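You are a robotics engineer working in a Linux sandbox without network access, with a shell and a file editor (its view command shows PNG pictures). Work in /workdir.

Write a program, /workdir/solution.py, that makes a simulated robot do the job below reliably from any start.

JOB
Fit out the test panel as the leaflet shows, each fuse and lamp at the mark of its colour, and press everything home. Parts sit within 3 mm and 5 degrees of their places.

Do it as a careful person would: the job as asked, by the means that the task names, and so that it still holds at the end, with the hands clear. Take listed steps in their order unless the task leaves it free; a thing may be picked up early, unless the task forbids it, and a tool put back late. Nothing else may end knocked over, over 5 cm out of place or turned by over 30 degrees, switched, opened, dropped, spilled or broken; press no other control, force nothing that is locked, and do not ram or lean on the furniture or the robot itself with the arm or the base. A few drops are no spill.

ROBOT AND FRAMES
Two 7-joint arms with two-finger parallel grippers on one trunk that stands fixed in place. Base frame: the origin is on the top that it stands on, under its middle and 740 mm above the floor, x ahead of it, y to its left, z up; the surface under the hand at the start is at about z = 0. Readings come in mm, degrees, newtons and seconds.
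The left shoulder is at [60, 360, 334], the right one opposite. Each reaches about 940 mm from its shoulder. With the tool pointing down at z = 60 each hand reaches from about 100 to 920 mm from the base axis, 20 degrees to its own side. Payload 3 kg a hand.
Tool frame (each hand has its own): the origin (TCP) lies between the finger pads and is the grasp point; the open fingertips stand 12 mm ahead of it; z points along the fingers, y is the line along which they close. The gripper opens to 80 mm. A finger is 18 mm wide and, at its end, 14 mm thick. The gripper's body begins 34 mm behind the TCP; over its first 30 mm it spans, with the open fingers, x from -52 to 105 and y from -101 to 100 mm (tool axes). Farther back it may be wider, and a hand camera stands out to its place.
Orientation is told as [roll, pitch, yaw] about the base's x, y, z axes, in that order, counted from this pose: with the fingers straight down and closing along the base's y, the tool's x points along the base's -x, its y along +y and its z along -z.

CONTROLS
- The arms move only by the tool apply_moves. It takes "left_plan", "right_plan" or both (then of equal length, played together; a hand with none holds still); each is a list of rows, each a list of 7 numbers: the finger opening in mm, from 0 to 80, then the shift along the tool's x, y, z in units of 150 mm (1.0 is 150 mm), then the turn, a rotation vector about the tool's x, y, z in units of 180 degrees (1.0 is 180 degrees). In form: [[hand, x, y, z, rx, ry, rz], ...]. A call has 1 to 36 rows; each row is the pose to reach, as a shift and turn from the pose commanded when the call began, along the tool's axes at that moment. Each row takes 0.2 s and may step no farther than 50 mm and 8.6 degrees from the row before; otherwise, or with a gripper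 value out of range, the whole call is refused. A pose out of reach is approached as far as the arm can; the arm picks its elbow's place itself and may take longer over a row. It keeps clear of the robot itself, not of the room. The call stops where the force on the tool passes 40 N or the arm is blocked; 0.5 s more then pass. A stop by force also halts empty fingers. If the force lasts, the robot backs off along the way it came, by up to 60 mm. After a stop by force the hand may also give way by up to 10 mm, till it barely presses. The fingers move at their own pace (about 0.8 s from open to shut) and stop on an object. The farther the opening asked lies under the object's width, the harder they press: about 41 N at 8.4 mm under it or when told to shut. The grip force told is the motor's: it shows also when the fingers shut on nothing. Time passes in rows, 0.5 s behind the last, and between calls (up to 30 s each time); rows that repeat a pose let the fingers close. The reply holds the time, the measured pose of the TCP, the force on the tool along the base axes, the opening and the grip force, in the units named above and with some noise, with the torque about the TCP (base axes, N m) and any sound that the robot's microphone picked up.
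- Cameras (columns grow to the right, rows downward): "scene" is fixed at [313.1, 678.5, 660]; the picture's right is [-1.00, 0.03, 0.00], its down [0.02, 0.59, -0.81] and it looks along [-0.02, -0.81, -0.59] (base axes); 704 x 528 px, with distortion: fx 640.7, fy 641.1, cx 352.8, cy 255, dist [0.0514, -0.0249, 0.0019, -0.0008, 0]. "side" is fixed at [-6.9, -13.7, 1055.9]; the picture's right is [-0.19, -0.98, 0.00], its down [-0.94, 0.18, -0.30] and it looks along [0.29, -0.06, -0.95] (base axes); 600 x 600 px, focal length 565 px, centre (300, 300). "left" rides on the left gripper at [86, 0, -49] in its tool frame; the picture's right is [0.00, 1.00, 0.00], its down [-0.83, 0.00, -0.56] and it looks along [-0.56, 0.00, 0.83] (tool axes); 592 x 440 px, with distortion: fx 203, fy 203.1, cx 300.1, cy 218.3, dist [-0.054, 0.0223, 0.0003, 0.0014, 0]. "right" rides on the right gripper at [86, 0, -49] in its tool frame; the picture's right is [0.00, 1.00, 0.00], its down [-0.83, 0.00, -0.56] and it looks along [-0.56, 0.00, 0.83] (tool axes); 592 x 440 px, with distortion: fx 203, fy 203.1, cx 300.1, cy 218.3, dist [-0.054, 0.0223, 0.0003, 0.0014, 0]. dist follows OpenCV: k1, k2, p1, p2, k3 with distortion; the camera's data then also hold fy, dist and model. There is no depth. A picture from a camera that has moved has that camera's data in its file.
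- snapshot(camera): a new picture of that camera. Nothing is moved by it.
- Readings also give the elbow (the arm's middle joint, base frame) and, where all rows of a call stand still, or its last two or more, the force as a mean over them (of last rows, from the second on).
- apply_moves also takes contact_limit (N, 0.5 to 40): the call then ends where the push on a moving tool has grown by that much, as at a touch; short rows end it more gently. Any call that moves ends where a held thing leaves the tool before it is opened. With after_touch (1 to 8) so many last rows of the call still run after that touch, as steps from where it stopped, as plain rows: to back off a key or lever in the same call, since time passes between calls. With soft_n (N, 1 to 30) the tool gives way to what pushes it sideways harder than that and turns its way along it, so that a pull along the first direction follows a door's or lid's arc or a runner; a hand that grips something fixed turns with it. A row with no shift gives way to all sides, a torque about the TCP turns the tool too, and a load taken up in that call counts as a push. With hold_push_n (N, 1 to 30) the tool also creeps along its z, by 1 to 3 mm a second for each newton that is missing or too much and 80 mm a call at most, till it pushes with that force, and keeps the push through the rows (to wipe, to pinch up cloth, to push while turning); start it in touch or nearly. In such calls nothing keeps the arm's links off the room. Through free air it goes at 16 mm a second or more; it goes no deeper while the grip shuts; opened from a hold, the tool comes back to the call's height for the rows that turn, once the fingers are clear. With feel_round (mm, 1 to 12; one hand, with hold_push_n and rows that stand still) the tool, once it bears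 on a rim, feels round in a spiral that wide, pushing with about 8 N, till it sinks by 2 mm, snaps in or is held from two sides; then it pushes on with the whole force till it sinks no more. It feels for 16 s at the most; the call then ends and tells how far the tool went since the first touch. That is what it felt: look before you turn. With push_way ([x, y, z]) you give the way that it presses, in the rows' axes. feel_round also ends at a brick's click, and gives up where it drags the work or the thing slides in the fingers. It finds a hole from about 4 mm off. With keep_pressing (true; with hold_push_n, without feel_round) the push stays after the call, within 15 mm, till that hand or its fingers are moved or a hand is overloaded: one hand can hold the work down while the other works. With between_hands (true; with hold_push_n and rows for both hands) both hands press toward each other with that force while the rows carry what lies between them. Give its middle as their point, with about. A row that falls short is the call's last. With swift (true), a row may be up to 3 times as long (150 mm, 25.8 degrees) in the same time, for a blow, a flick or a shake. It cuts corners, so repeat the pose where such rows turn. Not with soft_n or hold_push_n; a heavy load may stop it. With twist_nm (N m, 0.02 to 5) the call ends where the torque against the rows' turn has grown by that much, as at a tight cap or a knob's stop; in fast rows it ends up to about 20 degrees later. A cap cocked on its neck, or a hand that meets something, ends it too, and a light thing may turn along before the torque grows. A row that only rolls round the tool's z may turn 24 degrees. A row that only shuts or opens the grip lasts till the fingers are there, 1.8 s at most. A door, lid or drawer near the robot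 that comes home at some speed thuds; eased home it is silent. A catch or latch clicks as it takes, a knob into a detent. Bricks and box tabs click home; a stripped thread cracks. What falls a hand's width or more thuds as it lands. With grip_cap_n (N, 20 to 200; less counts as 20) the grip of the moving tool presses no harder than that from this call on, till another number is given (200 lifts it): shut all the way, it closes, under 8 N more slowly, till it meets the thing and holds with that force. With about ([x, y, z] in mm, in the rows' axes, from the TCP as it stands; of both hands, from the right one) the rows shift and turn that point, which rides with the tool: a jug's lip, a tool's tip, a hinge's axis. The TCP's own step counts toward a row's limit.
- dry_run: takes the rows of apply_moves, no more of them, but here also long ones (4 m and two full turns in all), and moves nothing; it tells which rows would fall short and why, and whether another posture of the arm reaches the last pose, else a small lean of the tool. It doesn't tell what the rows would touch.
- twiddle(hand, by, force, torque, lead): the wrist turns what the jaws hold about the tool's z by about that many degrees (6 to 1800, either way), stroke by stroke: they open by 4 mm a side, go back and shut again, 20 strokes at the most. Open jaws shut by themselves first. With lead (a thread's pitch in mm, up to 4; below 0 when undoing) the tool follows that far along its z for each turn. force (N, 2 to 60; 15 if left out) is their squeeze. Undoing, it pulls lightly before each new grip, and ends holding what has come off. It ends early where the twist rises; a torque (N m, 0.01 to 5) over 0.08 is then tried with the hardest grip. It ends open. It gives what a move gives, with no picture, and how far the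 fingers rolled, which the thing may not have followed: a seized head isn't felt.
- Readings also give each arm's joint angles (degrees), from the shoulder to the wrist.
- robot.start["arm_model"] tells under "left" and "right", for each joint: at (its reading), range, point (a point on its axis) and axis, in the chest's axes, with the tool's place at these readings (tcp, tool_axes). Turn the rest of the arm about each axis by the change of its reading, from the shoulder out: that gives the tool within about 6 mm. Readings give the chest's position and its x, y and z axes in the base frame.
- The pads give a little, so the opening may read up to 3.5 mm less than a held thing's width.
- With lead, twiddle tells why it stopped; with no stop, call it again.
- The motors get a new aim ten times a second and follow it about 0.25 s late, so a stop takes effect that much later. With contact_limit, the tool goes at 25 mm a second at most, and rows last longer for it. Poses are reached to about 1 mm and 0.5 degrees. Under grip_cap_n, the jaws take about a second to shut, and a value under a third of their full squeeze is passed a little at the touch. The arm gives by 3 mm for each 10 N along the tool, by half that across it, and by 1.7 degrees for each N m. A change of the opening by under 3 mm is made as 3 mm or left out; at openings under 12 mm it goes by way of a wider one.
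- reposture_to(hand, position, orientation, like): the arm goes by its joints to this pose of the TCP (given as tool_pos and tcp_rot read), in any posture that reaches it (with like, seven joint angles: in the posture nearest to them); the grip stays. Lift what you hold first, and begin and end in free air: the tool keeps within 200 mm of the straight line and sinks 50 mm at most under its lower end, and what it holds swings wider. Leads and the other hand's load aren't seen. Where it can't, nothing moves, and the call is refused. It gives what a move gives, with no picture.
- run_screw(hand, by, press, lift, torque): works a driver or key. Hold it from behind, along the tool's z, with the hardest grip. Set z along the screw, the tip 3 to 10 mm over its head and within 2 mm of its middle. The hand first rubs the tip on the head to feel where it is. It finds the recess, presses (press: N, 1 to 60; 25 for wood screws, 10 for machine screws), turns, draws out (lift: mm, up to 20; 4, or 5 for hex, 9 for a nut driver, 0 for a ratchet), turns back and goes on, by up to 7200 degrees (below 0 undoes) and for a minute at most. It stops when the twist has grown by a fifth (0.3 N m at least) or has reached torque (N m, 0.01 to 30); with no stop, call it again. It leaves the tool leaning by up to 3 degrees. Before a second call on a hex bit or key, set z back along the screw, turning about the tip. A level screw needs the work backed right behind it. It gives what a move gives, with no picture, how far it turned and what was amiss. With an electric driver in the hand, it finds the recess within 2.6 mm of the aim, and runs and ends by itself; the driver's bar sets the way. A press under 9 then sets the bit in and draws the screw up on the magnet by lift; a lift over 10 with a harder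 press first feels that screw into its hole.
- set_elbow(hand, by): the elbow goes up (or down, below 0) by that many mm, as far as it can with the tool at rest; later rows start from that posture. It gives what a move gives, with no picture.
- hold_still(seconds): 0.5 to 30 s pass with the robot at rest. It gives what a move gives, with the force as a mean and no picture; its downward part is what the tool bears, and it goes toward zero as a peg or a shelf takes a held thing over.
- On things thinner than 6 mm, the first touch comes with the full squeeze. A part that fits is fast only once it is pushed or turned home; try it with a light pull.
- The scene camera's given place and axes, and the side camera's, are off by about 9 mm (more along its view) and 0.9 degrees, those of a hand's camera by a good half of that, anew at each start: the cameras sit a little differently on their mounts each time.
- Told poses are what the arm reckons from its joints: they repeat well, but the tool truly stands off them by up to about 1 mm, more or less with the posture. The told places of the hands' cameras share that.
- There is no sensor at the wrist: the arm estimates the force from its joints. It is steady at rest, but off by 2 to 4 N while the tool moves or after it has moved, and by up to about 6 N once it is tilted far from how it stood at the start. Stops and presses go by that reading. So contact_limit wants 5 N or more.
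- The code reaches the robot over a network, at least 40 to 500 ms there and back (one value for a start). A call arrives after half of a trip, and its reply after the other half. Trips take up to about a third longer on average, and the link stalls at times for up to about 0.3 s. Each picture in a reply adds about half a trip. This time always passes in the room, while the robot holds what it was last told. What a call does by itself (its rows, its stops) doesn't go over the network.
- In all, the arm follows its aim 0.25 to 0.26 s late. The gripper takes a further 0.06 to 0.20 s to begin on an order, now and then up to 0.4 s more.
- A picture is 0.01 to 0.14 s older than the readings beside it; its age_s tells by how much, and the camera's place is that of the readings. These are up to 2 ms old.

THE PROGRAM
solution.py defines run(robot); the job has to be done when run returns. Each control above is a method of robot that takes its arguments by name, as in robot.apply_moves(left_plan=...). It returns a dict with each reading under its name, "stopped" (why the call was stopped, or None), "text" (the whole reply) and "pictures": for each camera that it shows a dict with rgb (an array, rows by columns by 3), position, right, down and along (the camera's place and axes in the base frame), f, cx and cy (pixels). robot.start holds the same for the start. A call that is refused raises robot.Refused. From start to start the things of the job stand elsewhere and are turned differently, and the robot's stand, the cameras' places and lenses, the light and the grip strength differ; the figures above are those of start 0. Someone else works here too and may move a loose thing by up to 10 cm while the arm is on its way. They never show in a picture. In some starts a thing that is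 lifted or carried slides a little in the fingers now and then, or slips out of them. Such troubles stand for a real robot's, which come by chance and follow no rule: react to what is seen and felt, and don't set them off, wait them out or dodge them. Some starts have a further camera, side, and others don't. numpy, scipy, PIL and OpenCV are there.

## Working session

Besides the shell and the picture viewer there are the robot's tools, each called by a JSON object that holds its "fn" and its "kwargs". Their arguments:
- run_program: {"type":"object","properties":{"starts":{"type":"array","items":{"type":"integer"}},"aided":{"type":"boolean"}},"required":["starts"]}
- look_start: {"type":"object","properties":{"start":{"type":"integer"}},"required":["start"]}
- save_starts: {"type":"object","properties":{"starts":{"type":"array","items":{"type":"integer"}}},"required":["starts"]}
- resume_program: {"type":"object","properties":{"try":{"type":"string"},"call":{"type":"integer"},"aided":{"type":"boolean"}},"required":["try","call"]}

Start 0 reads:
t: 0.0
left_tool_pos: [543.3, 157.5, 266.0]
left_tcp_rot: [0.0, 0.0, 0.0]
left_contact_force: [0.0, 0.0, 0.0]
left_moment: [0.0, 0.0, 0.0]
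left_opening: 80.0
left_gripper_force: 0.2
left_joint angles: [18.2, 0.5, 4.5, 128.3, 0.0, 51.2, 22.7]
left_elbow: [139.1, 327.0, 649.0]
right_tool_pos: [609.4, -339.9, 275.6]
right_tcp_rot: [0.0, 0.0, 0.0]
right_contact_force: [0.0, 0.0, 0.0]
right_moment: [0.0, 0.0, 0.0]
right_opening: 80.0
right_gripper_force: 0.0
right_joint angles: [2.8, 3.9, -0.7, 122.4, 0.1, 53.7, 2.1]
right_elbow: [163.1, -356.0, 643.8]
chest position: [-0.1, -0.1, 333.9]
chest axes: [[1.0, 0.0, 0.0], [0.0, 1.0, 0.0], [0.0, 0.0, 1.0]]
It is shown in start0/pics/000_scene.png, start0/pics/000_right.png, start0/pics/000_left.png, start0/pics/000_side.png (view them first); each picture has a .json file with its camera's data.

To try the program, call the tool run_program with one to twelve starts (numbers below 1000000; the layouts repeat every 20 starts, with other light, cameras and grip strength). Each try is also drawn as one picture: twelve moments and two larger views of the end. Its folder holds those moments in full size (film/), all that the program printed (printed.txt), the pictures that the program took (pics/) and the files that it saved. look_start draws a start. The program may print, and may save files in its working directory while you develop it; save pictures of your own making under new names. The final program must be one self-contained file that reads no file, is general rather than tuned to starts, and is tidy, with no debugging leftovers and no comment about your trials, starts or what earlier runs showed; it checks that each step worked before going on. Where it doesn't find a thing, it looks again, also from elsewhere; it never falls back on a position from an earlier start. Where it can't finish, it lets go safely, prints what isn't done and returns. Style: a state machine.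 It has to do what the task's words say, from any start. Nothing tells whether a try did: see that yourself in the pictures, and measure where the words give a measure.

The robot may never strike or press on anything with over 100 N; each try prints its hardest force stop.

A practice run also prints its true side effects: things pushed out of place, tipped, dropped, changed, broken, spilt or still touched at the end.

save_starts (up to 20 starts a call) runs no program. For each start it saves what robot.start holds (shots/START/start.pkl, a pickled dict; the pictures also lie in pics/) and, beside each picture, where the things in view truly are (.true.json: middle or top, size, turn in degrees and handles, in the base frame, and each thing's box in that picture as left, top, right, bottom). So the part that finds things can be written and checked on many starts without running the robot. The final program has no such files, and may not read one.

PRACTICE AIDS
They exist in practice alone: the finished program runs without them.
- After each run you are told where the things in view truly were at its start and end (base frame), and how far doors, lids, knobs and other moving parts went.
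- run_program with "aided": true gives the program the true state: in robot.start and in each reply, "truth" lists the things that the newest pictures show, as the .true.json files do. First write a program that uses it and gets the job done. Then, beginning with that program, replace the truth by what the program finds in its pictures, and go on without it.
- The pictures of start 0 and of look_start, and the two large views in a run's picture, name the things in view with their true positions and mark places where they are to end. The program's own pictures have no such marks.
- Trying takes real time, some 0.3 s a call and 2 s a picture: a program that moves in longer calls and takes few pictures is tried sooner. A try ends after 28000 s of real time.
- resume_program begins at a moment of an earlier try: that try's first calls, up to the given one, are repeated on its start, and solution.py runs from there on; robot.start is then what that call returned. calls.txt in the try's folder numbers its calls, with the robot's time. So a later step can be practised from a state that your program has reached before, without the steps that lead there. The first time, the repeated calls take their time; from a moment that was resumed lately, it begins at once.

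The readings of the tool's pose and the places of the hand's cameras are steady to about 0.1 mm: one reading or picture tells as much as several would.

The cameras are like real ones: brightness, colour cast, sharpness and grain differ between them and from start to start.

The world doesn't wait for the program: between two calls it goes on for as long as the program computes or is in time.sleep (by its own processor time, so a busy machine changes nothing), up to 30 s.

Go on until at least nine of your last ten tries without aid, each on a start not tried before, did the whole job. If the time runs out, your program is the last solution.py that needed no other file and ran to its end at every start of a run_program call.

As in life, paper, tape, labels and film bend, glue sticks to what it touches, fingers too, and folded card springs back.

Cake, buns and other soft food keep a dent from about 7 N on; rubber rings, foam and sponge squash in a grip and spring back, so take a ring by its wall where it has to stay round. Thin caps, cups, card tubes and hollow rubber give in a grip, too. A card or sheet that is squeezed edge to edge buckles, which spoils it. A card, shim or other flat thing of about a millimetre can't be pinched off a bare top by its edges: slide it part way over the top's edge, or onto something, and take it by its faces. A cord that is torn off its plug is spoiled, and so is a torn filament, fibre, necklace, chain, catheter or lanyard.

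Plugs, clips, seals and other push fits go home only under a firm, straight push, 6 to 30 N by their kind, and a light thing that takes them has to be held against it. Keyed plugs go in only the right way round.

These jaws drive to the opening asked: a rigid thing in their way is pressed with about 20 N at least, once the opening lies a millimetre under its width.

```bash
cd /workdir; ls -laR . | head -60; nproc; free -g; python3 -V; python3 -c "import cv2, scipy, numpy; print(cv2.__version__, scipy.__version__, numpy.__version__)"; for f in start0/pics/*.json; do echo $f; cat $f; echo; done
```

```text
.:
total 16
drwxr-xr-x  4 agent agent 4096 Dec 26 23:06 .
drwxr-xr-x 22 root  root  4096 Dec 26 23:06 ..
drwxr-xr-x  2 agent agent 4096 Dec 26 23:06 pics
drwxr-xr-x  3 agent agent 4096 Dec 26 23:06 start0

./pics:
total 8
drwxr-xr-x 2 agent agent 4096 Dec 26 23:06 .
drwxr-xr-x 4 agent agent 4096 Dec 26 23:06 ..

./start0:
total 12
drwxr-xr-x 3 agent agent 4096 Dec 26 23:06 .
drwxr-xr-x 4 agent agent 4096 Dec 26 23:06 ..
drwxr-xr-x 2 agent agent 4096 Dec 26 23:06 pics

./start0/pics:
total 1796
drwxr-xr-x 2 agent agent   4096 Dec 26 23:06 .
drwxr-xr-x 3 agent agent   4096 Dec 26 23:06 ..
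-rw-r--r-- 1 agent agent    267 Jan  1  1970 000_left.json
-rw-r--r-- 1 agent agent 387736 Jan  1  1970 000_left.png
-rw-r--r-- 1 agent agent    268 Jan  1  1970 000_right.json
-rw-r--r-- 1 agent agent 366542 Jan  1  1970 000_right.png
-rw-r--r-- 1 agent agent    274 Jan  1  1970 000_scene.json
-rw-r--r-- 1 agent agent 551672 Jan  1  1970 000_scene.png
-rw-r--r-- 1 agent agent    194 Jan  1  1970 000_side.json
-rw-r--r-- 1 agent agent 502961 Jan  1  1970 000_side.png
2
               total        used        free      shared  buff/cache   available
Mem:               3           0           3           0           0           3
Swap:              0           0           0
Python 3.13.15
4.12.0 1.16.1 2.3.5
start0/pics/000_left.json
{"position": [456.9, 158.0, 313.7], "right": [-0.0, 1.0, -0.0003], "down": [0.8275, 0.0001, 0.5615], "along": [0.5615, -0.0003, -0.8275], "f": 203.0, "cx": 300.1, "cy": 218.3, "fy": 203.1, "dist": [-0.054, 0.0223, 0.0003, 0.0014, 0], "model": "radial", "age_s": 0.04}
start0/pics/000_right.json
{"position": [523.1, -340.5, 323.8], "right": [-0.0003, 1.0, -0.0002], "down": [0.8273, 0.0003, 0.5617], "along": [0.5617, 0.0, -0.8273], "f": 203.0, "cx": 300.1, "cy": 218.3, "fy": 203.1, "dist": [-0.054, 0.0223, 0.0003, 0.0014, 0], "model": "radial", "age_s": 0.032}
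start0/pics/000_scene.json
{"position": [313.1, 678.5, 660.0], "right": [-0.9997, 0.0256, 0.0], "down": [0.0151, 0.5909, -0.8066], "along": [-0.0207, -0.8064, -0.5911], "f": 640.7, "cx": 352.8, "cy": 255.0, "fy": 641.1, "dist": [0.0514, -0.0249, 0.0019, -0.0008, 0], "model": "radial", "age_s": 0.025}
start0/pics/000_side.json
{"position": [-6.9, -13.7, 1055.9], "right": [-0.191, -0.9816, 0.0], "down": [-0.9374, 0.1824, -0.2968], "along": [0.2913, -0.0567, -0.9549], "f": 564.9, "cx": 300.0, "cy": 300.0, "age_s": 0.05}
```

View /workdir/start0/pics/000_scene.png

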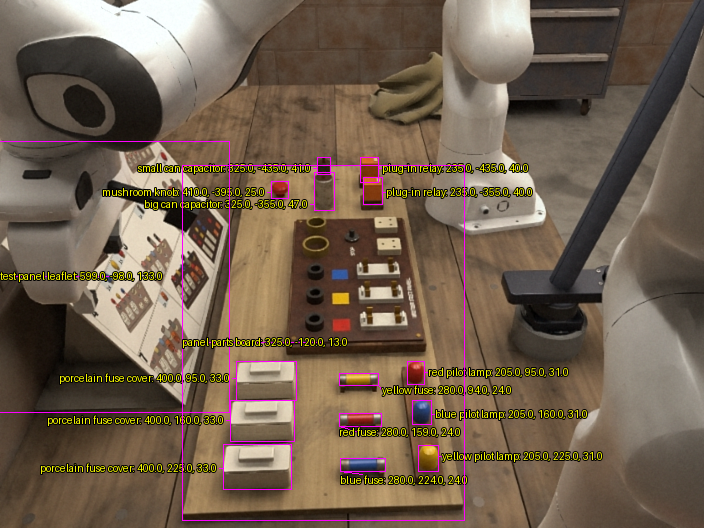

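View /workdir/start0/pics/000_right.png

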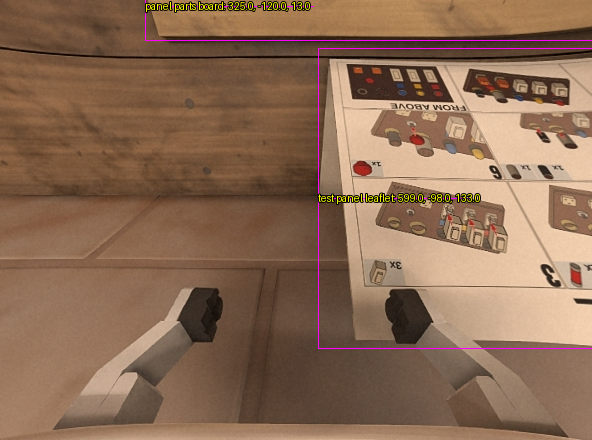

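View /workdir/start0/pics/000_left.png

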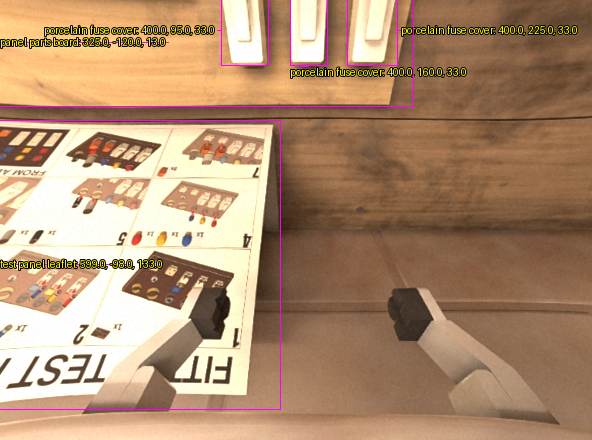

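View /workdir/start0/pics/000_side.png

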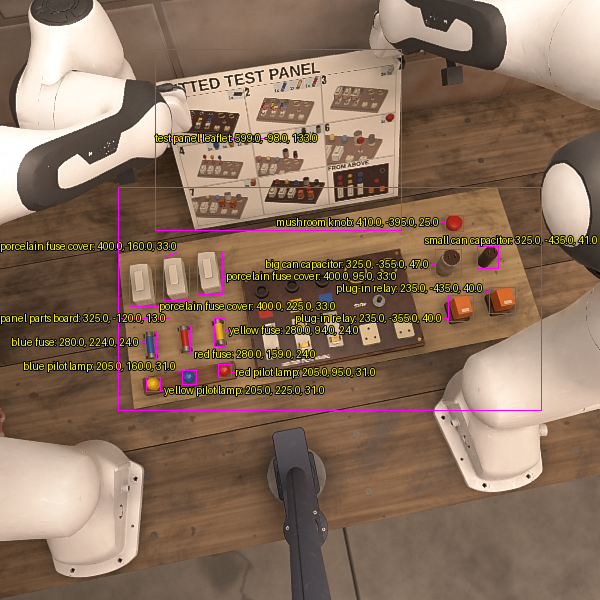

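{"fn": "save_starts", "kwargs": {"starts": [0,1,2,3,4,5,6,7,8,9,10,11,12,13,14,15,16,17,18,19]}}

```text
shots/0: start.pkl, pics/000_scene.true.json, pics/000_right.true.json, pics/000_left.true.json, pics/000_side.true.json
shots/1: start.pkl, pics/000_scene.true.json, pics/000_right.true.json, pics/000_left.true.json, pics/000_side.true.json
shots/2: start.pkl, pics/000_scene.true.json, pics/000_right.true.json, pics/000_left.true.json, pics/000_side.true.json
shots/3: start.pkl, pics/000_scene.true.json, pics/000_right.true.json, pics/000_left.true.json, pics/000_side.true.json
shots/4: start.pkl, pics/000_scene.true.json, pics/000_right.true.json, pics/000_left.true.json, pics/000_side.true.json
shots/5: start.pkl, pics/000_scene.true.json, pics/000_right.true.json, pics/000_left.true.json, pics/000_side.true.json
shots/6: start.pkl, pics/000_scene.true.json, pics/000_right.true.json, pics/000_left.true.json, pics/000_side.true.json
shots/7: start.pkl, pics/000_scene.true.json, pics/000_right.true.json, pics/000_left.true.json, pics/000_side.true.json
shots/8: start.pkl, pics/000_scene.true.json, pics/000_right.true.json, pics/000_left.true.json, pics/000_side.true.json
shots/9: start.pkl, pics/000_scene.true.json, pics/000_right.true.json, pics/000_left.true.json, pics/000_side.true.json
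shots/10: start.pkl, pics/000_scene.true.json, pics/000_right.true.json, pics/000_left.true.json, pics/000_side.true.json
shots/11: start.pkl, pics/000_scene.true.json, pics/000_right.true.json, pics/000_left.true.json, pics/000_side.true.json
shots/12: start.pkl, pics/000_scene.true.json, pics/000_right.true.json, pics/000_left.true.json, pics/000_side.true.json
shots/13: start.pkl, pics/000_scene.true.json, pics/000_right.true.json, pics/000_left.true.json, pics/000_side.true.json
shots/14: start.pkl, pics/000_scene.true.json, pics/000_right.true.json, pics/000_left.true.json, pics/000_side.true.json
shots/15: start.pkl, pics/000_scene.true.json, pics/000_right.true.json, pics/000_left.true.json, pics/000_side.true.json
shots/16: start.pkl, pics/000_scene.true.json, pics/000_right.true.json, pics/000_left.true.json, pics/000_side.true.json
shots/17: start.pkl, pics/000_scene.true.json, pics/000_right.true.json, pics/000_left.true.json, pics/000_side.true.json
shots/18: start.pkl, pics/000_scene.true.json, pics/000_right.true.json, pics/000_left.true.json, pics/000_side.true.json
shots/19: start.pkl, pics/000_scene.true.json, pics/000_right.true.json, pics/000_left.true.json, pics/000_side.true.json
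```

```bash
cd /workdir; ls shots/0 shots/0/pics; cat shots/0/pics/000_side.true.json; echo; python3 -c "
import pickle
s=pickle.load(open('shots/0/start.pkl','rb'))
for k,v in s.items():
    if k=='pictures':
        for c,p in v.items(): print(c,{a:(b if a!='rgb' else b.shape) for a,b in p.items()})
    else: print(k,':',v)
"
```

```text
shots/0:
pics
start.pkl

shots/0/pics:
000_left.json
000_left.png
000_left.true.json
000_right.json
000_right.png
000_right.true.json
000_scene.json
000_scene.png
000_scene.true.json
000_side.json
000_side.png
000_side.true.json
{"time_s": 0.0, "things": [{"name": "big can capacitor", "centre": [325.0, -355.0, 47.0], "size": [35.0, 35.0, 70.0], "yaw": -90.0, "tilt": 0, "foot_top_z": [12.0, 82.0], "box": [435, 249, 461, 277]}, {"name": "small can capacitor", "centre": [325.0, -435.0, 41.0], "size": [26.0, 26.0, 58.0], "yaw": -90.0, "tilt": 0, "foot_top_z": [12.0, 70.0], "box": [477, 246, 498, 268]}, {"name": "red fuse", "centre": [280.0, 159.0, 24.0], "size": [14.0, 51.0, 14.0], "yaw": -90.0, "tilt": 9, "foot_top_z": [16.0, 32.0], "box": [179, 325, 190, 353]}, {"name": "yellow fuse", "centre": [280.0, 94.0, 24.0], "size": [14.0, 51.0, 14.0], "yaw": -90.0, "tilt": 9, "foot_top_z": [16.0, 32.0], "box": [214, 318, 225, 346]}, {"name": "blue fuse", "centre": [280.0, 224.0, 24.0], "size": [14.0, 51.0, 14.0], "yaw": -90.0, "tilt": 9, "foot_top_z": [16.0, 32.0], "box": [145, 331, 156, 359]}, {"name": "porcelain fuse cover", "centre": [400.0, 225.0, 33.0], "size": [34.0, 73.0, 42.0], "yaw": -90.0, "tilt": 0, "foot_top_z": [12.0, 54.0], "box": [129, 263, 155, 306]}, {"name": "porcelain fuse cover", "centre": [400.0, 160.0, 33.0], "size": [34.0, 73.0, 42.0], "yaw": -90.0, "tilt": 0, "foot_top_z": [12.0, 54.0], "box": [163, 257, 189, 300]}, {"name":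 "porcelain fuse cover", "centre": [400.0, 95.0, 33.0], "size": [34.0, 73.0, 42.0], "yaw": -90.0, "tilt": 0, "foot_top_z": [12.0, 54.0], "box": [197, 251, 222, 294]}, {"name": "red pilot lamp", "centre": [205.0, 95.0, 31.0], "size": [22.0, 22.0, 38.0], "yaw": -90.0, "tilt": 0, "foot_top_z": [12.0, 51.0], "box": [218, 364, 231, 377]}, {"name": "yellow pilot lamp", "centre": [205.0, 225.0, 31.0], "size": [22.0, 22.0, 38.0], "yaw": -90.0, "tilt": 0, "foot_top_z": [12.0, 51.0], "box": [146, 377, 160, 391]}, {"name": "blue pilot lamp", "centre": [205.0, 160.0, 31.0], "size": [22.0, 22.0, 38.0], "yaw": -90.0, "tilt": 0, "foot_top_z": [12.0, 51.0], "box": [182, 370, 196, 384]}, {"name": "mushroom knob", "centre": [410.0, -395.0, 25.0], "size": [32.0, 32.0, 26.0], "yaw": -90.0, "tilt": 0, "foot_top_z": [12.0, 38.0], "box": [445, 215, 463, 231]}, {"name": "plug-in relay", "centre": [235.0, -355.0, 40.0], "size": [28.0, 34.0, 54.0], "yaw": -90.0, "tilt": 0, "foot_top_z": [13.0, 67.0], "box": [448, 295, 473, 321]}, {"name": "plug-in relay", "centre": [235.0, -435.0, 40.0], "size": [28.0, 34.0, 54.0], "yaw": -90.0, "tilt": 0, "foot_top_z": [13.0, 67.0], "box": [489, 287, 515, 313]}, {"name": "test panel leaflet", "centre": [599.0, -98.0, 133.0], "size": [420.0, 193.0, 265.0], "yaw": -91.0, "tilt": 0, "foot_top_z": [0.0, 265.0], "box": [155, 49, 401, 230]}, {"name": "panel parts board", "centre": [325.0, -120.0, 13.0], "size": [780.0, 310.0, 26.0], "yaw": -90.0, "tilt": 0, "foot_top_z": [0.0, 26.0], "box": [118, 187, 541, 410]}]}
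stopped : None
text : t: 0.0
left_tool_pos: [543.3, 157.5, 266.0]
left_tcp_rot: [0.0, 0.0, 0.0]
left_contact_force: [0.0, 0.0, 0.0]
left_moment: [0.0, 0.0, 0.0]
left_opening: 80.0
left_gripper_force: 0.2
left_joint angles: [18.2, 0.5, 4.5, 128.3, 0.0, 51.2, 22.7]
left_elbow: [139.1, 327.0, 649.0]
right_tool_pos: [609.4, -339.9, 275.6]
right_tcp_rot: [0.0, 0.0, 0.0]
right_contact_force: [0.0, 0.0, 0.0]
right_moment: [0.0, 0.0, 0.0]
right_opening: 80.0
right_gripper_force: 0.0
right_joint angles: [2.8, 3.9, -0.7, 122.4, 0.1, 53.7, 2.1]
right_elbow: [163.1, -356.0, 643.8]
chest position: [-0.1, -0.1, 333.9]
chest axes: [[1.0, 0.0, 0.0], [0.0, 1.0, 0.0], [0.0, 0.0, 1.0]]
t : 0.0
left_tool_pos : [543.3, 157.5, 266.0]
left_tcp_rot : [0.0, 0.0, 0.0]
left_contact_force : [0.0, 0.0, 0.0]
left_moment : [0.0, 0.0, 0.0]
left_opening : 80.0
left_gripper_force : 0.2
left_joint angles : [18.2, 0.5, 4.5, 128.3, 0.0, 51.2, 22.7]
left_elbow : [139.1, 327.0, 649.0]
right_tool_pos : [609.4, -339.9, 275.6]
right_tcp_rot : [0.0, 0.0, 0.0]
right_contact_force : [0.0, 0.0, 0.0]
right_moment : [0.0, 0.0, 0.0]
right_opening : 80.0
right_gripper_force : 0.0
right_joint angles : [2.8, 3.9, -0.7, 122.4, 0.1, 53.7, 2.1]
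right_elbow : [163.1, -356.0, 643.8]
chest position : [-0.1, -0.1, 333.9]
chest axes : [[1.0, 0.0, 0.0], [0.0, 1.0, 0.0], [0.0, 0.0, 1.0]]
scene {'position': array([313.1, 678.5, 660. ]), 'right': array([-0.9997,  0.0256,  0.    ]), 'down': array([ 0.0151,  0.5909, -0.8066]), 'along': array([-0.0207, -0.8064, -0.5911]), 'f': 640.7, 'cx': 352.8, 'cy': 255.0, 'fy': 641.1, 'dist': array([ 0.0514, -0.0249,  0.0019, -0.0008,  0.    ]), 'model': 'radial', 'age_s': 0.025, 'rgb': (528, 704, 3)}
right {'position': array([ 523.1, -340.5,  323.8]), 'right': array([-3.e-04,  1.e+00, -2.e-04]), 'down': array([8.273e-01, 3.000e-04, 5.617e-01]), 'along': array([ 0.5617,  0.    , -0.8273]), 'f': 203.0, 'cx': 300.1, 'cy': 218.3, 'fy': 203.1, 'dist': array([-0.054 ,  0.0223,  0.0003,  0.0014,  0.    ]), 'model': 'radial', 'age_s': 0.032, 'rgb': (440, 592, 3)}
left {'position': array([456.9, 158. , 313.7]), 'right': array([-0.e+00,  1.e+00, -3.e-04]), 'down': array([8.275e-01, 1.000e-04, 5.615e-01]), 'along': array([ 5.615e-01, -3.000e-04, -8.275e-01]), 'f': 203.0, 'cx': 300.1, 'cy': 218.3, 'fy': 203.1, 'dist': array([-0.054 ,  0.0223,  0.0003,  0.0014,  0.    ]), 'model': 'radial', 'age_s': 0.04, 'rgb': (440, 592, 3)}
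side {'position': array([  -6.9,  -13.7, 1055.9]), 'right': array([-0.191 , -0.9816,  0.    ]), 'down': array([-0.9374,  0.1824, -0.2968]), 'along': array([ 0.2913, -0.0567, -0.9549]), 'f': 564.9, 'cx': 300.0, 'cy': 300.0, 'age_s': 0.05, 'rgb': (600, 600, 3)}
arm_model : {'left': {'at': [18.22, 0.5, 4.53, 128.32, -0.04, 51.21, 22.74], 'range': [[-164.0, 164.0], [-99.0, 99.0], [-164.0, 164.0], [6.0, 174.0], [-164.0, 164.0], [-33.0, 179.0], [-209.0, 119.0]], 'point': [[60.0, 360.0, 0.0], [60.0, 360.0, 0.0], [62.6, 359.1, 316.0], [138.7, 327.2, 315.3], [462.2, 191.4, 138.9], [462.2, 191.4, 138.9], [543.3, 157.4, 31.8]], 'axis': [[0.0, 0.0, -1.0], [0.3126, 0.9499, 0.0], [-0.0083, 0.0027, -1.0], [0.3867, 0.9222, -0.0007], [-0.7184, 0.3017, 0.6268], [0.3871, 0.922, -0.0002], [0.0005, 0.0, 1.0]], 'slides': [False, False, False, False, False, False, False], 'tcp': [543.3, 157.4, -68.2], 'tool_axes': [[-1.0, 0.0005, 0.0005], [0.0005, 1.0, 0.0], [-0.0005, 0.0, -1.0]]}, 'right': {'at': [2.8, 3.85, -0.73, 122.43, 0.07, 53.73, 2.07], 'range': [[-164.0, 164.0], [-99.0, 99.0], [-164.0, 164.0], [6.0, 174.0], [-164.0, 164.0], [-33.0, 179.0], [-209.0, 119.0]], 'point': [[60.0, -360.0, 0.0], [60.0, -360.0, 0.0], [81.2, -359.0, 315.3], [163.5, -356.0, 309.8], [521.6, -343.1, 149.0], [521.6, -343.1, 149.0], [609.5, -340.0, 42.0]], 'axis': [[0.0, 0.0, 1.0], [-0.0489, 0.9988, 0.0], [0.0671, 0.0033, 0.9977], [-0.0362, 0.9993, -0.0009], [0.8055, 0.0287, -0.5919], [-0.0356, 0.9994, 0.0001], [-0.0003, 0.0001, -1.0]], 'slides': [False, False, False, False, False, False, False], 'tcp': [609.5, -340.0, -58.0], 'tool_axes': [[-1.0, 0.0005, 0.0003], [0.0005, 1.0, 0.0001], [-0.0003, 0.0001, -1.0]]}}
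```

```bash
cd /workdir; python3 -c "
import json,glob,pickle
for s in range(20):
    th={}
    for f in glob.glob(f'shots/{s}/pics/*.true.json'):
        for t in json.load(open(f))['things']:
            th[(t['name'],tuple(t['centre']))]=t
    st=pickle.load(open(f'shots/{s}/start.pkl','rb'))
    print('--- start',s,list(st['pictures']),st['left_tool_pos'],st['right_tool_pos'],st['left_tcp_rot'],st['right_tcp_rot'],st['chest position'], st['pictures']['scene']['position'],st['pictures']['side']['position'], st['arm_model']['left']['point'][0])
    for k,t in sorted(th.items()):
        if s<4 or 'panel' in t['name']: print('  ',t['name'],t['centre'],t['size'],t['yaw'],t['tilt'],t['foot_top_z'])
"
python3 -c "
import cv2,numpy as np
for cam in ['side','scene']:
  for h in range(2):
    ims=[cv2.imread(f'/workdir/shots/{s}/pics/000_{cam}.png') for s in range(h*10,h*10+10)]
    ims=[cv2.resize(i,(480,480) if cam=='side' else (480,360),interpolation=cv2.INTER_AREA) for i in ims]
    ims+= [ims[0]*0]*2
    cv2.imwrite(f'/workdir/pics/all_{cam}{h}.png',np.vstack([np.hstack(ims[i*4:i*4+4]) for i in range(3)]))
"
```

```text
--- start 0 ['scene', 'right', 'left', 'side'] [543.3, 157.5, 266.0] [609.4, -339.9, 275.6] [0.0, 0.0, 0.0] [0.0, 0.0, 0.0] [-0.1, -0.1, 333.9] [313.1 678.5 660. ] [  -6.9  -13.7 1055.9] [60.0, 360.0, 0.0]
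   big can capacitor [325.0, -355.0, 47.0] [35.0, 35.0, 70.0] -90.0 0 [12.0, 82.0]
   blue fuse [280.0, 224.0, 24.0] [14.0, 51.0, 14.0] -90.0 9 [16.0, 32.0]
   blue pilot lamp [205.0, 160.0, 31.0] [22.0, 22.0, 38.0] -90.0 0 [12.0, 51.0]
   mushroom knob [410.0, -395.0, 25.0] [32.0, 32.0, 26.0] -90.0 0 [12.0, 38.0]
   panel parts board [325.0, -120.0, 13.0] [780.0, 310.0, 26.0] -90.0 0 [0.0, 26.0]
   plug-in relay [235.0, -435.0, 40.0] [28.0, 34.0, 54.0] -90.0 0 [13.0, 67.0]
   plug-in relay [235.0, -355.0, 40.0] [28.0, 34.0, 54.0] -90.0 0 [13.0, 67.0]
   porcelain fuse cover [400.0, 95.0, 33.0] [34.0, 73.0, 42.0] -90.0 0 [12.0, 54.0]
   porcelain fuse cover [400.0, 160.0, 33.0] [34.0, 73.0, 42.0] -90.0 0 [12.0, 54.0]
   porcelain fuse cover [400.0, 225.0, 33.0] [34.0, 73.0, 42.0] -90.0 0 [12.0, 54.0]
   red fuse [280.0, 159.0, 24.0] [14.0, 51.0, 14.0] -90.0 9 [16.0, 32.0]
   red pilot lamp [205.0, 95.0, 31.0] [22.0, 22.0, 38.0] -90.0 0 [12.0, 51.0]
   small can capacitor [325.0, -435.0, 41.0] [26.0, 26.0, 58.0] -90.0 0 [12.0, 70.0]
   test panel leaflet [599.0, -98.0, 133.0] [420.0, 193.0, 265.0] -91.0 0 [0.0, 265.0]
   yellow fuse [280.0, 94.0, 24.0] [14.0, 51.0, 14.0] -90.0 9 [16.0, 32.0]
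   yellow pilot lamp [205.0, 225.0, 31.0] [22.0, 22.0, 38.0] -90.0 0 [12.0, 51.0]
--- start 1 ['scene', 'right', 'left', 'side'] [635.9, 143.9, 316.2] [447.3, -319.2, 268.5] [0.1, 0.1, 0.0] [0.1, -0.1, -0.3] [0.2, 0.2, 334.1] [ -38.9 -936.2  382.4] [ 139.4    1.3 1096.9] [60.0, 360.0, 0.0]
   big can capacitor [325.0, -355.0, 47.0] [35.0, 35.0, 70.0] -90.0 0 [12.0, 82.0]
   blue fuse [280.0, 224.0, 24.0] [14.0, 51.0, 14.0] -90.0 9 [16.0, 32.0]
   blue pilot lamp [205.0, 160.0, 31.0] [22.0, 22.0, 38.0] -90.0 0 [12.0, 51.0]
   mushroom knob [410.0, -395.0, 25.0] [32.0, 32.0, 26.0] -90.0 0 [12.0, 38.0]
   panel parts board [325.0, -120.0, 13.0] [780.0, 310.0, 26.0] -90.0 0 [0.0, 26.0]
   plug-in relay [235.0, -435.0, 40.0] [28.0, 34.0, 54.0] -90.0 0 [13.0, 67.0]
   plug-in relay [235.0, -355.0, 40.0] [28.0, 34.0, 54.0] -90.0 0 [13.0, 67.0]
   porcelain fuse cover [400.0, 95.0, 33.0] [34.0, 73.0, 42.0] -90.0 0 [12.0, 54.0]
   porcelain fuse cover [400.0, 160.0, 33.0] [34.0, 73.0, 42.0] -90.0 0 [12.0, 54.0]
   porcelain fuse cover [400.0, 225.0, 33.0] [34.0, 73.0, 42.0] -90.0 0 [12.0, 54.0]
   red fuse [280.0, 159.0, 24.0] [14.0, 51.0, 14.0] -90.0 9 [16.0, 32.0]
   red pilot lamp [205.0, 95.0, 31.0] [22.0, 22.0, 38.0] -90.0 0 [12.0, 51.0]
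   small can capacitor [325.0, -435.0, 41.0] [26.0, 26.0, 58.0] -90.0 0 [12.0, 70.0]
   test panel leaflet [595.0, -129.0, 133.0] [420.0, 193.0, 265.0] -90.0 0 [0.0, 265.0]
   yellow fuse [280.0, 94.0, 24.0] [14.0, 51.0, 14.0] -90.0 9 [16.0, 32.0]
   yellow pilot lamp [205.0, 225.0, 31.0] [22.0, 22.0, 38.0] -90.0 0 [12.0, 51.0]
--- start 2 ['scene', 'right', 'left', 'side'] [581.5, 135.0, 294.0] [514.3, -391.5, 337.3] [0.1, 0.1, 0.0] [0.0, -0.1, -0.1] [-0.1, -0.0, 334.1] [105.6 673.2 623.1] [  29.1   39.7 1055. ] [60.0, 360.0, 0.0]
   big can capacitor [325.0, -355.0, 47.0] [35.0, 35.0, 70.0] -90.0 0 [12.0, 82.0]
   blue fuse [280.0, 224.0, 24.0] [14.0, 51.0, 14.0] -90.0 9 [16.0, 32.0]
   blue pilot lamp [205.0, 160.0, 31.0] [22.0, 22.0, 38.0] -90.0 0 [12.0, 51.0]
   mushroom knob [410.0, -395.0, 25.0] [32.0, 32.0, 26.0] -90.0 0 [12.0, 38.0]
   plug-in relay [235.0, -435.0, 40.0] [28.0, 34.0, 54.0] -90.0 0 [13.0, 67.0]
   plug-in relay [235.0, -355.0, 40.0] [28.0, 34.0, 54.0] -90.0 0 [13.0, 67.0]
   porcelain fuse cover [400.0, 95.0, 33.0] [34.0, 73.0, 42.0] -90.0 0 [12.0, 54.0]
   porcelain fuse cover [400.0, 160.0, 33.0] [34.0, 73.0, 42.0] -90.0 0 [12.0, 54.0]
   porcelain fuse cover [400.0, 225.0, 33.0] [34.0, 73.0, 42.0] -90.0 0 [12.0, 54.0]
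   red fuse [280.0, 159.0, 24.0] [14.0, 51.0, 14.0] -90.0 9 [16.0, 32.0]
   red pilot lamp [205.0, 95.0, 31.0] [22.0, 22.0, 38.0] -90.0 0 [12.0, 51.0]
   small can capacitor [325.0, -435.0, 41.0] [26.0, 26.0, 58.0] -90.0 0 [12.0, 70.0]
   test panel leaflet [599.0, -112.0, 133.0] [420.0, 193.0, 265.0] -91.0 0 [0.0, 265.0]
   yellow fuse [280.0, 94.0, 24.0] [14.0, 51.0, 14.0] -90.0 9 [16.0, 32.0]
   yellow pilot lamp [205.0, 225.0, 31.0] [22.0, 22.0, 38.0] -90.0 0 [12.0, 51.0]
--- start 3 ['scene', 'right', 'left', 'side'] [588.6, 158.1, 270.2] [434.1, -275.7, 330.6] [0.0, 0.0, 0.0] [0.1, 0.0, 0.1] [0.2, 0.2, 334.0] [ 5.000e-01 -7.383e+02  7.778e+02] [  19.4  126.7 1033.4] [60.0, 360.0, 0.0]
   big can capacitor [325.0, -355.0, 47.0] [35.0, 35.0, 70.0] -90.0 0 [12.0, 82.0]
   blue fuse [280.0, 224.0, 24.0] [14.0, 51.0, 14.0] -90.0 9 [16.0, 32.0]
   blue pilot lamp [205.0, 160.0, 31.0] [22.0, 22.0, 38.0] -90.0 0 [12.0, 51.0]
   mushroom knob [410.0, -395.0, 25.0] [32.0, 32.0, 26.0] -90.0 0 [12.0, 38.0]
   plug-in relay [235.0, -435.0, 40.0] [28.0, 34.0, 54.0] -90.0 0 [13.0, 67.0]
   plug-in relay [235.0, -355.0, 40.0] [28.0, 34.0, 54.0] -90.0 0 [13.0, 67.0]
   porcelain fuse cover [400.0, 95.0, 33.0] [34.0, 73.0, 42.0] -90.0 0 [12.0, 54.0]
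   porcelain fuse cover [400.0, 160.0, 33.0] [34.0, 73.0, 42.0] -90.0 0 [12.0, 54.0]
   porcelain fuse cover [400.0, 225.0, 33.0] [34.0, 73.0, 42.0] -90.0 0 [12.0, 54.0]
   red fuse [280.0, 159.0, 24.0] [14.0, 51.0, 14.0] -90.0 9 [16.0, 32.0]
   red pilot lamp [205.0, 95.0, 31.0] [22.0, 22.0, 38.0] -90.0 0 [12.0, 51.0]
   small can capacitor [325.0, -435.0, 41.0] [26.0, 26.0, 58.0] -90.0 0 [12.0, 70.0]
   test panel [280.0, -120.0, 36.0] [316.0, 196.0, 48.0] -90.0 0 [12.0, 60.0]
   test panel leaflet [597.0, -8.0, 133.0] [420.0, 193.0, 265.0] -91.0 0 [0.0, 265.0]
   yellow fuse [280.0, 94.0, 24.0] [14.0, 51.0, 14.0] -90.0 9 [16.0, 32.0]
   yellow pilot lamp [205.0, 225.0, 31.0] [22.0, 22.0, 38.0] -90.0 0 [12.0, 51.0]
--- start 4 ['scene', 'right', 'left', 'side'] [593.6, 116.5, 354.3] [439.1, -349.2, 343.5] [0.0, 0.0, 0.0] [-0.1, 0.0, -0.1] [-0.1, -0.0, 334.0] [  54.8 -797.5  730.4] [  24.7   76.2 1046.9] [60.0, 360.0, 0.0]
   test panel [280.0, -120.0, 36.0] [316.0, 196.0, 48.0] -90.0 0 [12.0, 60.0]
   test panel leaflet [601.0, -110.0, 133.0] [420.0, 193.0, 265.0] -90.0 0 [0.0, 265.0]
--- start 5 ['scene', 'right', 'left', 'side'] [549.3, 105.8, 261.2] [415.3, -319.6, 294.3] [0.0, 0.0, 0.0] [0.0, -0.1, 0.1] [-0.1, 0.0, 333.9] [ 180.8 -698.1  847.2] [  37.4   35.4 1044.2] [60.0, 360.0, 0.0]
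   test panel [280.0, -120.0, 36.0] [316.0, 196.0, 48.0] -90.0 0 [12.0, 60.0]
   test panel leaflet [596.0, -121.0, 133.0] [420.0, 193.0, 265.0] -89.0 0 [0.0, 265.0]
--- start 6 ['scene', 'right', 'left', 'side'] [645.1, 173.6, 262.7] [515.0, -431.3, 262.7] [0.0, -0.1, 0.0] [0.0, 0.0, -0.1] [0.1, -0.1, 334.2] [ 112.7 -805.3  758.7] [ -33.2   29.  1043.7] [60.0, 360.0, 0.0]
   panel parts board [325.0, -120.0, 13.0] [780.0, 310.0, 26.0] -90.0 0 [0.0, 26.0]
   test panel leaflet [601.0, -144.0, 133.0] [420.0, 193.0, 265.0] -89.0 0 [0.0, 265.0]
--- start 7 ['scene', 'right', 'left', 'side'] [549.3, 69.1, 288.0] [511.5, -373.8, 350.1] [0.0, 0.0, 0.0] [-0.3, 0.1, 0.2] [-0.1, 0.0, 334.0] [ -28.4 -929.1  350.7] [ 190.6    9.2 1075.9] [60.0, 360.0, 0.0]
   panel parts board [325.0, -120.0, 13.0] [780.0, 310.0, 26.0] -90.0 0 [0.0, 26.0]
   test panel leaflet [595.0, -120.0, 133.0] [420.0, 193.0, 265.0] -90.0 0 [0.0, 265.0]
--- start 8 ['scene', 'right', 'left', 'side'] [592.9, 153.4, 290.8] [570.7, -390.1, 329.7] [0.0, -0.1, -0.1] [0.0, 0.0, 0.0] [0.2, -0.1, 333.8] [288.7 586.1 778. ] [  25.1   16.7 1056.5] [60.0, 360.0, 0.0]
   test panel leaflet [595.0, -120.0, 133.0] [420.0, 193.0, 265.0] -90.0 0 [0.0, 265.0]
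--- start 9 ['scene', 'right', 'left', 'side'] [579.7, 99.0, 311.3] [450.5, -248.9, 352.8] [0.0, 0.0, 0.0] [0.0, -0.1, 0.0] [-0.3, -0.0, 334.0] [   7.1 -700.2  814.6] [ 210.3 -238.2 1436.9] [60.0, 360.0, 0.0]
   test panel [280.0, -120.0, 36.0] [316.0, 196.0, 48.0] -90.0 0 [12.0, 60.0]
   test panel leaflet [595.0, -120.0, 133.0] [420.0, 193.0, 265.0] -90.0 0 [0.0, 265.0]
--- start 10 ['scene', 'right', 'left', 'side'] [626.8, 178.0, 334.8] [496.6, -278.4, 346.3] [0.0, 0.0, 0.1] [-0.1, 0.0, 0.1] [-0.1, 0.3, 334.0] [354.9 676.3 668.3] [  71.1  153.  1047.1] [60.0, 360.0, 0.0]
   panel parts board [325.0, -120.0, 13.0] [780.0, 310.0, 26.0] -90.0 0 [0.0, 26.0]
   test panel leaflet [595.0, -120.0, 133.0] [420.0, 193.0, 265.0] -90.0 0 [0.0, 265.0]
--- start 11 ['scene', 'right', 'left', 'side'] [547.8, 113.4, 348.1] [447.7, -276.8, 319.7] [0.0, 0.0, 0.0] [0.0, 0.0, 0.0] [0.1, 0.0, 333.9] [253.7 870.6 958.8] [ -44.7 -123.3 1033.5] [60.0, 360.0, 0.0]
   test panel [280.0, -120.0, 36.0] [316.0, 196.0, 48.0] -90.0 0 [12.0, 60.0]
   test panel leaflet [595.0, -120.0, 133.0] [420.0, 193.0, 265.0] -90.0 0 [0.0, 265.0]
--- start 12 ['scene', 'right', 'left', 'side'] [515.9, 68.3, 339.3] [564.1, -412.3, 366.6] [0.0, 0.0, 0.0] [0.0, 0.0, 0.0] [-0.0, 0.1, 333.9] [ 326.  -716.   858.8] [  74.8  -51.1 1081.4] [60.0, 360.0, 0.0]
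   panel parts board [325.0, -120.0, 13.0] [780.0, 310.0, 26.0] -90.0 0 [0.0, 26.0]
   test panel leaflet [595.0, -120.0, 133.0] [420.0, 193.0, 265.0] -90.0 0 [0.0, 265.0]
--- start 13 ['scene', 'right', 'left', 'side'] [555.1, 71.7, 320.7] [435.2, -335.4, 363.0] [0.0, 0.0, 0.0] [0.0, 0.0, 0.0] [-0.1, -0.2, 334.0] [  49.7 -779.9  735.5] [  -7.4   72.2 1029.1] [60.0, 360.0, 0.0]
   test panel [280.0, -120.0, 36.0] [316.0, 196.0, 48.0] -90.0 0 [12.0, 60.0]
   test panel leaflet [595.0, -120.0, 133.0] [420.0, 193.0, 265.0] -90.0 0 [0.0, 265.0]
--- start 14 ['scene', 'right', 'left', 'side'] [525.9, 56.9, 309.2] [541.5, -434.1, 321.1] [0.0, 0.0, 0.0] [-0.1, 0.0, 0.0] [-0.1, -0.0, 334.0] [ 219.5 -888.4  631.1] [  76.9  -97.6 1079.7] [60.0, 360.0, 0.0]
   panel parts board [325.0, -120.0, 13.0] [780.0, 310.0, 26.0] -90.0 0 [0.0, 26.0]
   test panel leaflet [595.0, -120.0, 133.0] [420.0, 193.0, 265.0] -90.0 0 [0.0, 265.0]
--- start 15 ['scene', 'right', 'left', 'side'] [617.4, 153.6, 360.6] [485.6, -392.4, 283.5] [0.0, 0.0, 0.1] [0.0, 0.1, -0.2] [0.2, -0.0, 334.0] [  270.8 -1206.3   805.1] [  65.  -147.4 1080.1] [60.0, 360.0, 0.0]
   panel parts board [325.0, -120.0, 13.0] [780.0, 310.0, 26.0] -90.0 0 [0.0, 26.0]
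   test panel leaflet [595.0, -120.0, 133.0] [420.0, 193.0, 265.0] -90.0 0 [0.0, 265.0]
--- start 16 ['scene', 'right', 'left', 'side'] [583.1, 179.0, 329.9] [440.6, -314.2, 290.7] [0.0, 0.0, 0.0] [-0.1, 0.0, 0.0] [-0.1, 0.1, 334.1] [-126.6  271.4  911.9] [ 209.5 -357.3 1057.8] [60.0, 360.0, 0.0]
   panel parts board [325.0, -120.0, 13.0] [780.0, 310.0, 26.0] -90.0 0 [0.0, 26.0]
   test panel leaflet [595.0, -120.0, 133.0] [420.0, 193.0, 265.0] -90.0 0 [0.0, 265.0]
--- start 17 ['scene', 'right', 'left', 'side'] [526.0, 139.8, 295.0] [493.7, -389.7, 347.6] [-0.1, 0.0, 0.1] [0.0, 0.0, 0.1] [0.1, -0.0, 333.9] [ 146.6 -741.2  795.1] [ -52.9  -47.4 1025.1] [60.0, 360.0, 0.0]
   panel parts board [325.0, -120.0, 13.0] [780.0, 310.0, 26.0] -90.0 0 [0.0, 26.0]
   test panel leaflet [595.0, -120.0, 133.0] [420.0, 193.0, 265.0] -90.0 0 [0.0, 265.0]
--- start 18 ['scene', 'right', 'left', 'side'] [607.9, 131.2, 309.0] [539.1, -344.8, 312.3] [0.0, 0.0, 0.0] [0.0, 0.0, 0.0] [0.2, 0.1, 334.0] [ 218.  -748.3  831.9] [  30.1  -47.7 1067.9] [60.0, 360.0, 0.0]
   panel parts board [325.0, -120.0, 13.0] [780.0, 310.0, 26.0] -90.0 0 [0.0, 26.0]
   test panel leaflet [595.0, -120.0, 133.0] [420.0, 193.0, 265.0] -90.0 0 [0.0, 265.0]
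--- start 19 ['scene', 'right', 'left', 'side'] [556.0, 62.0, 308.5] [482.2, -381.4, 321.4] [-0.1, 0.0, 0.0] [-0.1, 0.1, 0.1] [0.1, 0.1, 334.0] [ 103.  -830.2  685.9] [  19.5 -110.2 1055.6] [60.0, 360.0, 0.0]
   panel parts board [325.0, -120.0, 13.0] [780.0, 310.0, 26.0] -90.0 0 [0.0, 26.0]
   test panel leaflet [595.0, -120.0, 133.0] [420.0, 193.0, 265.0] -90.0 0 [0.0, 265.0]
```

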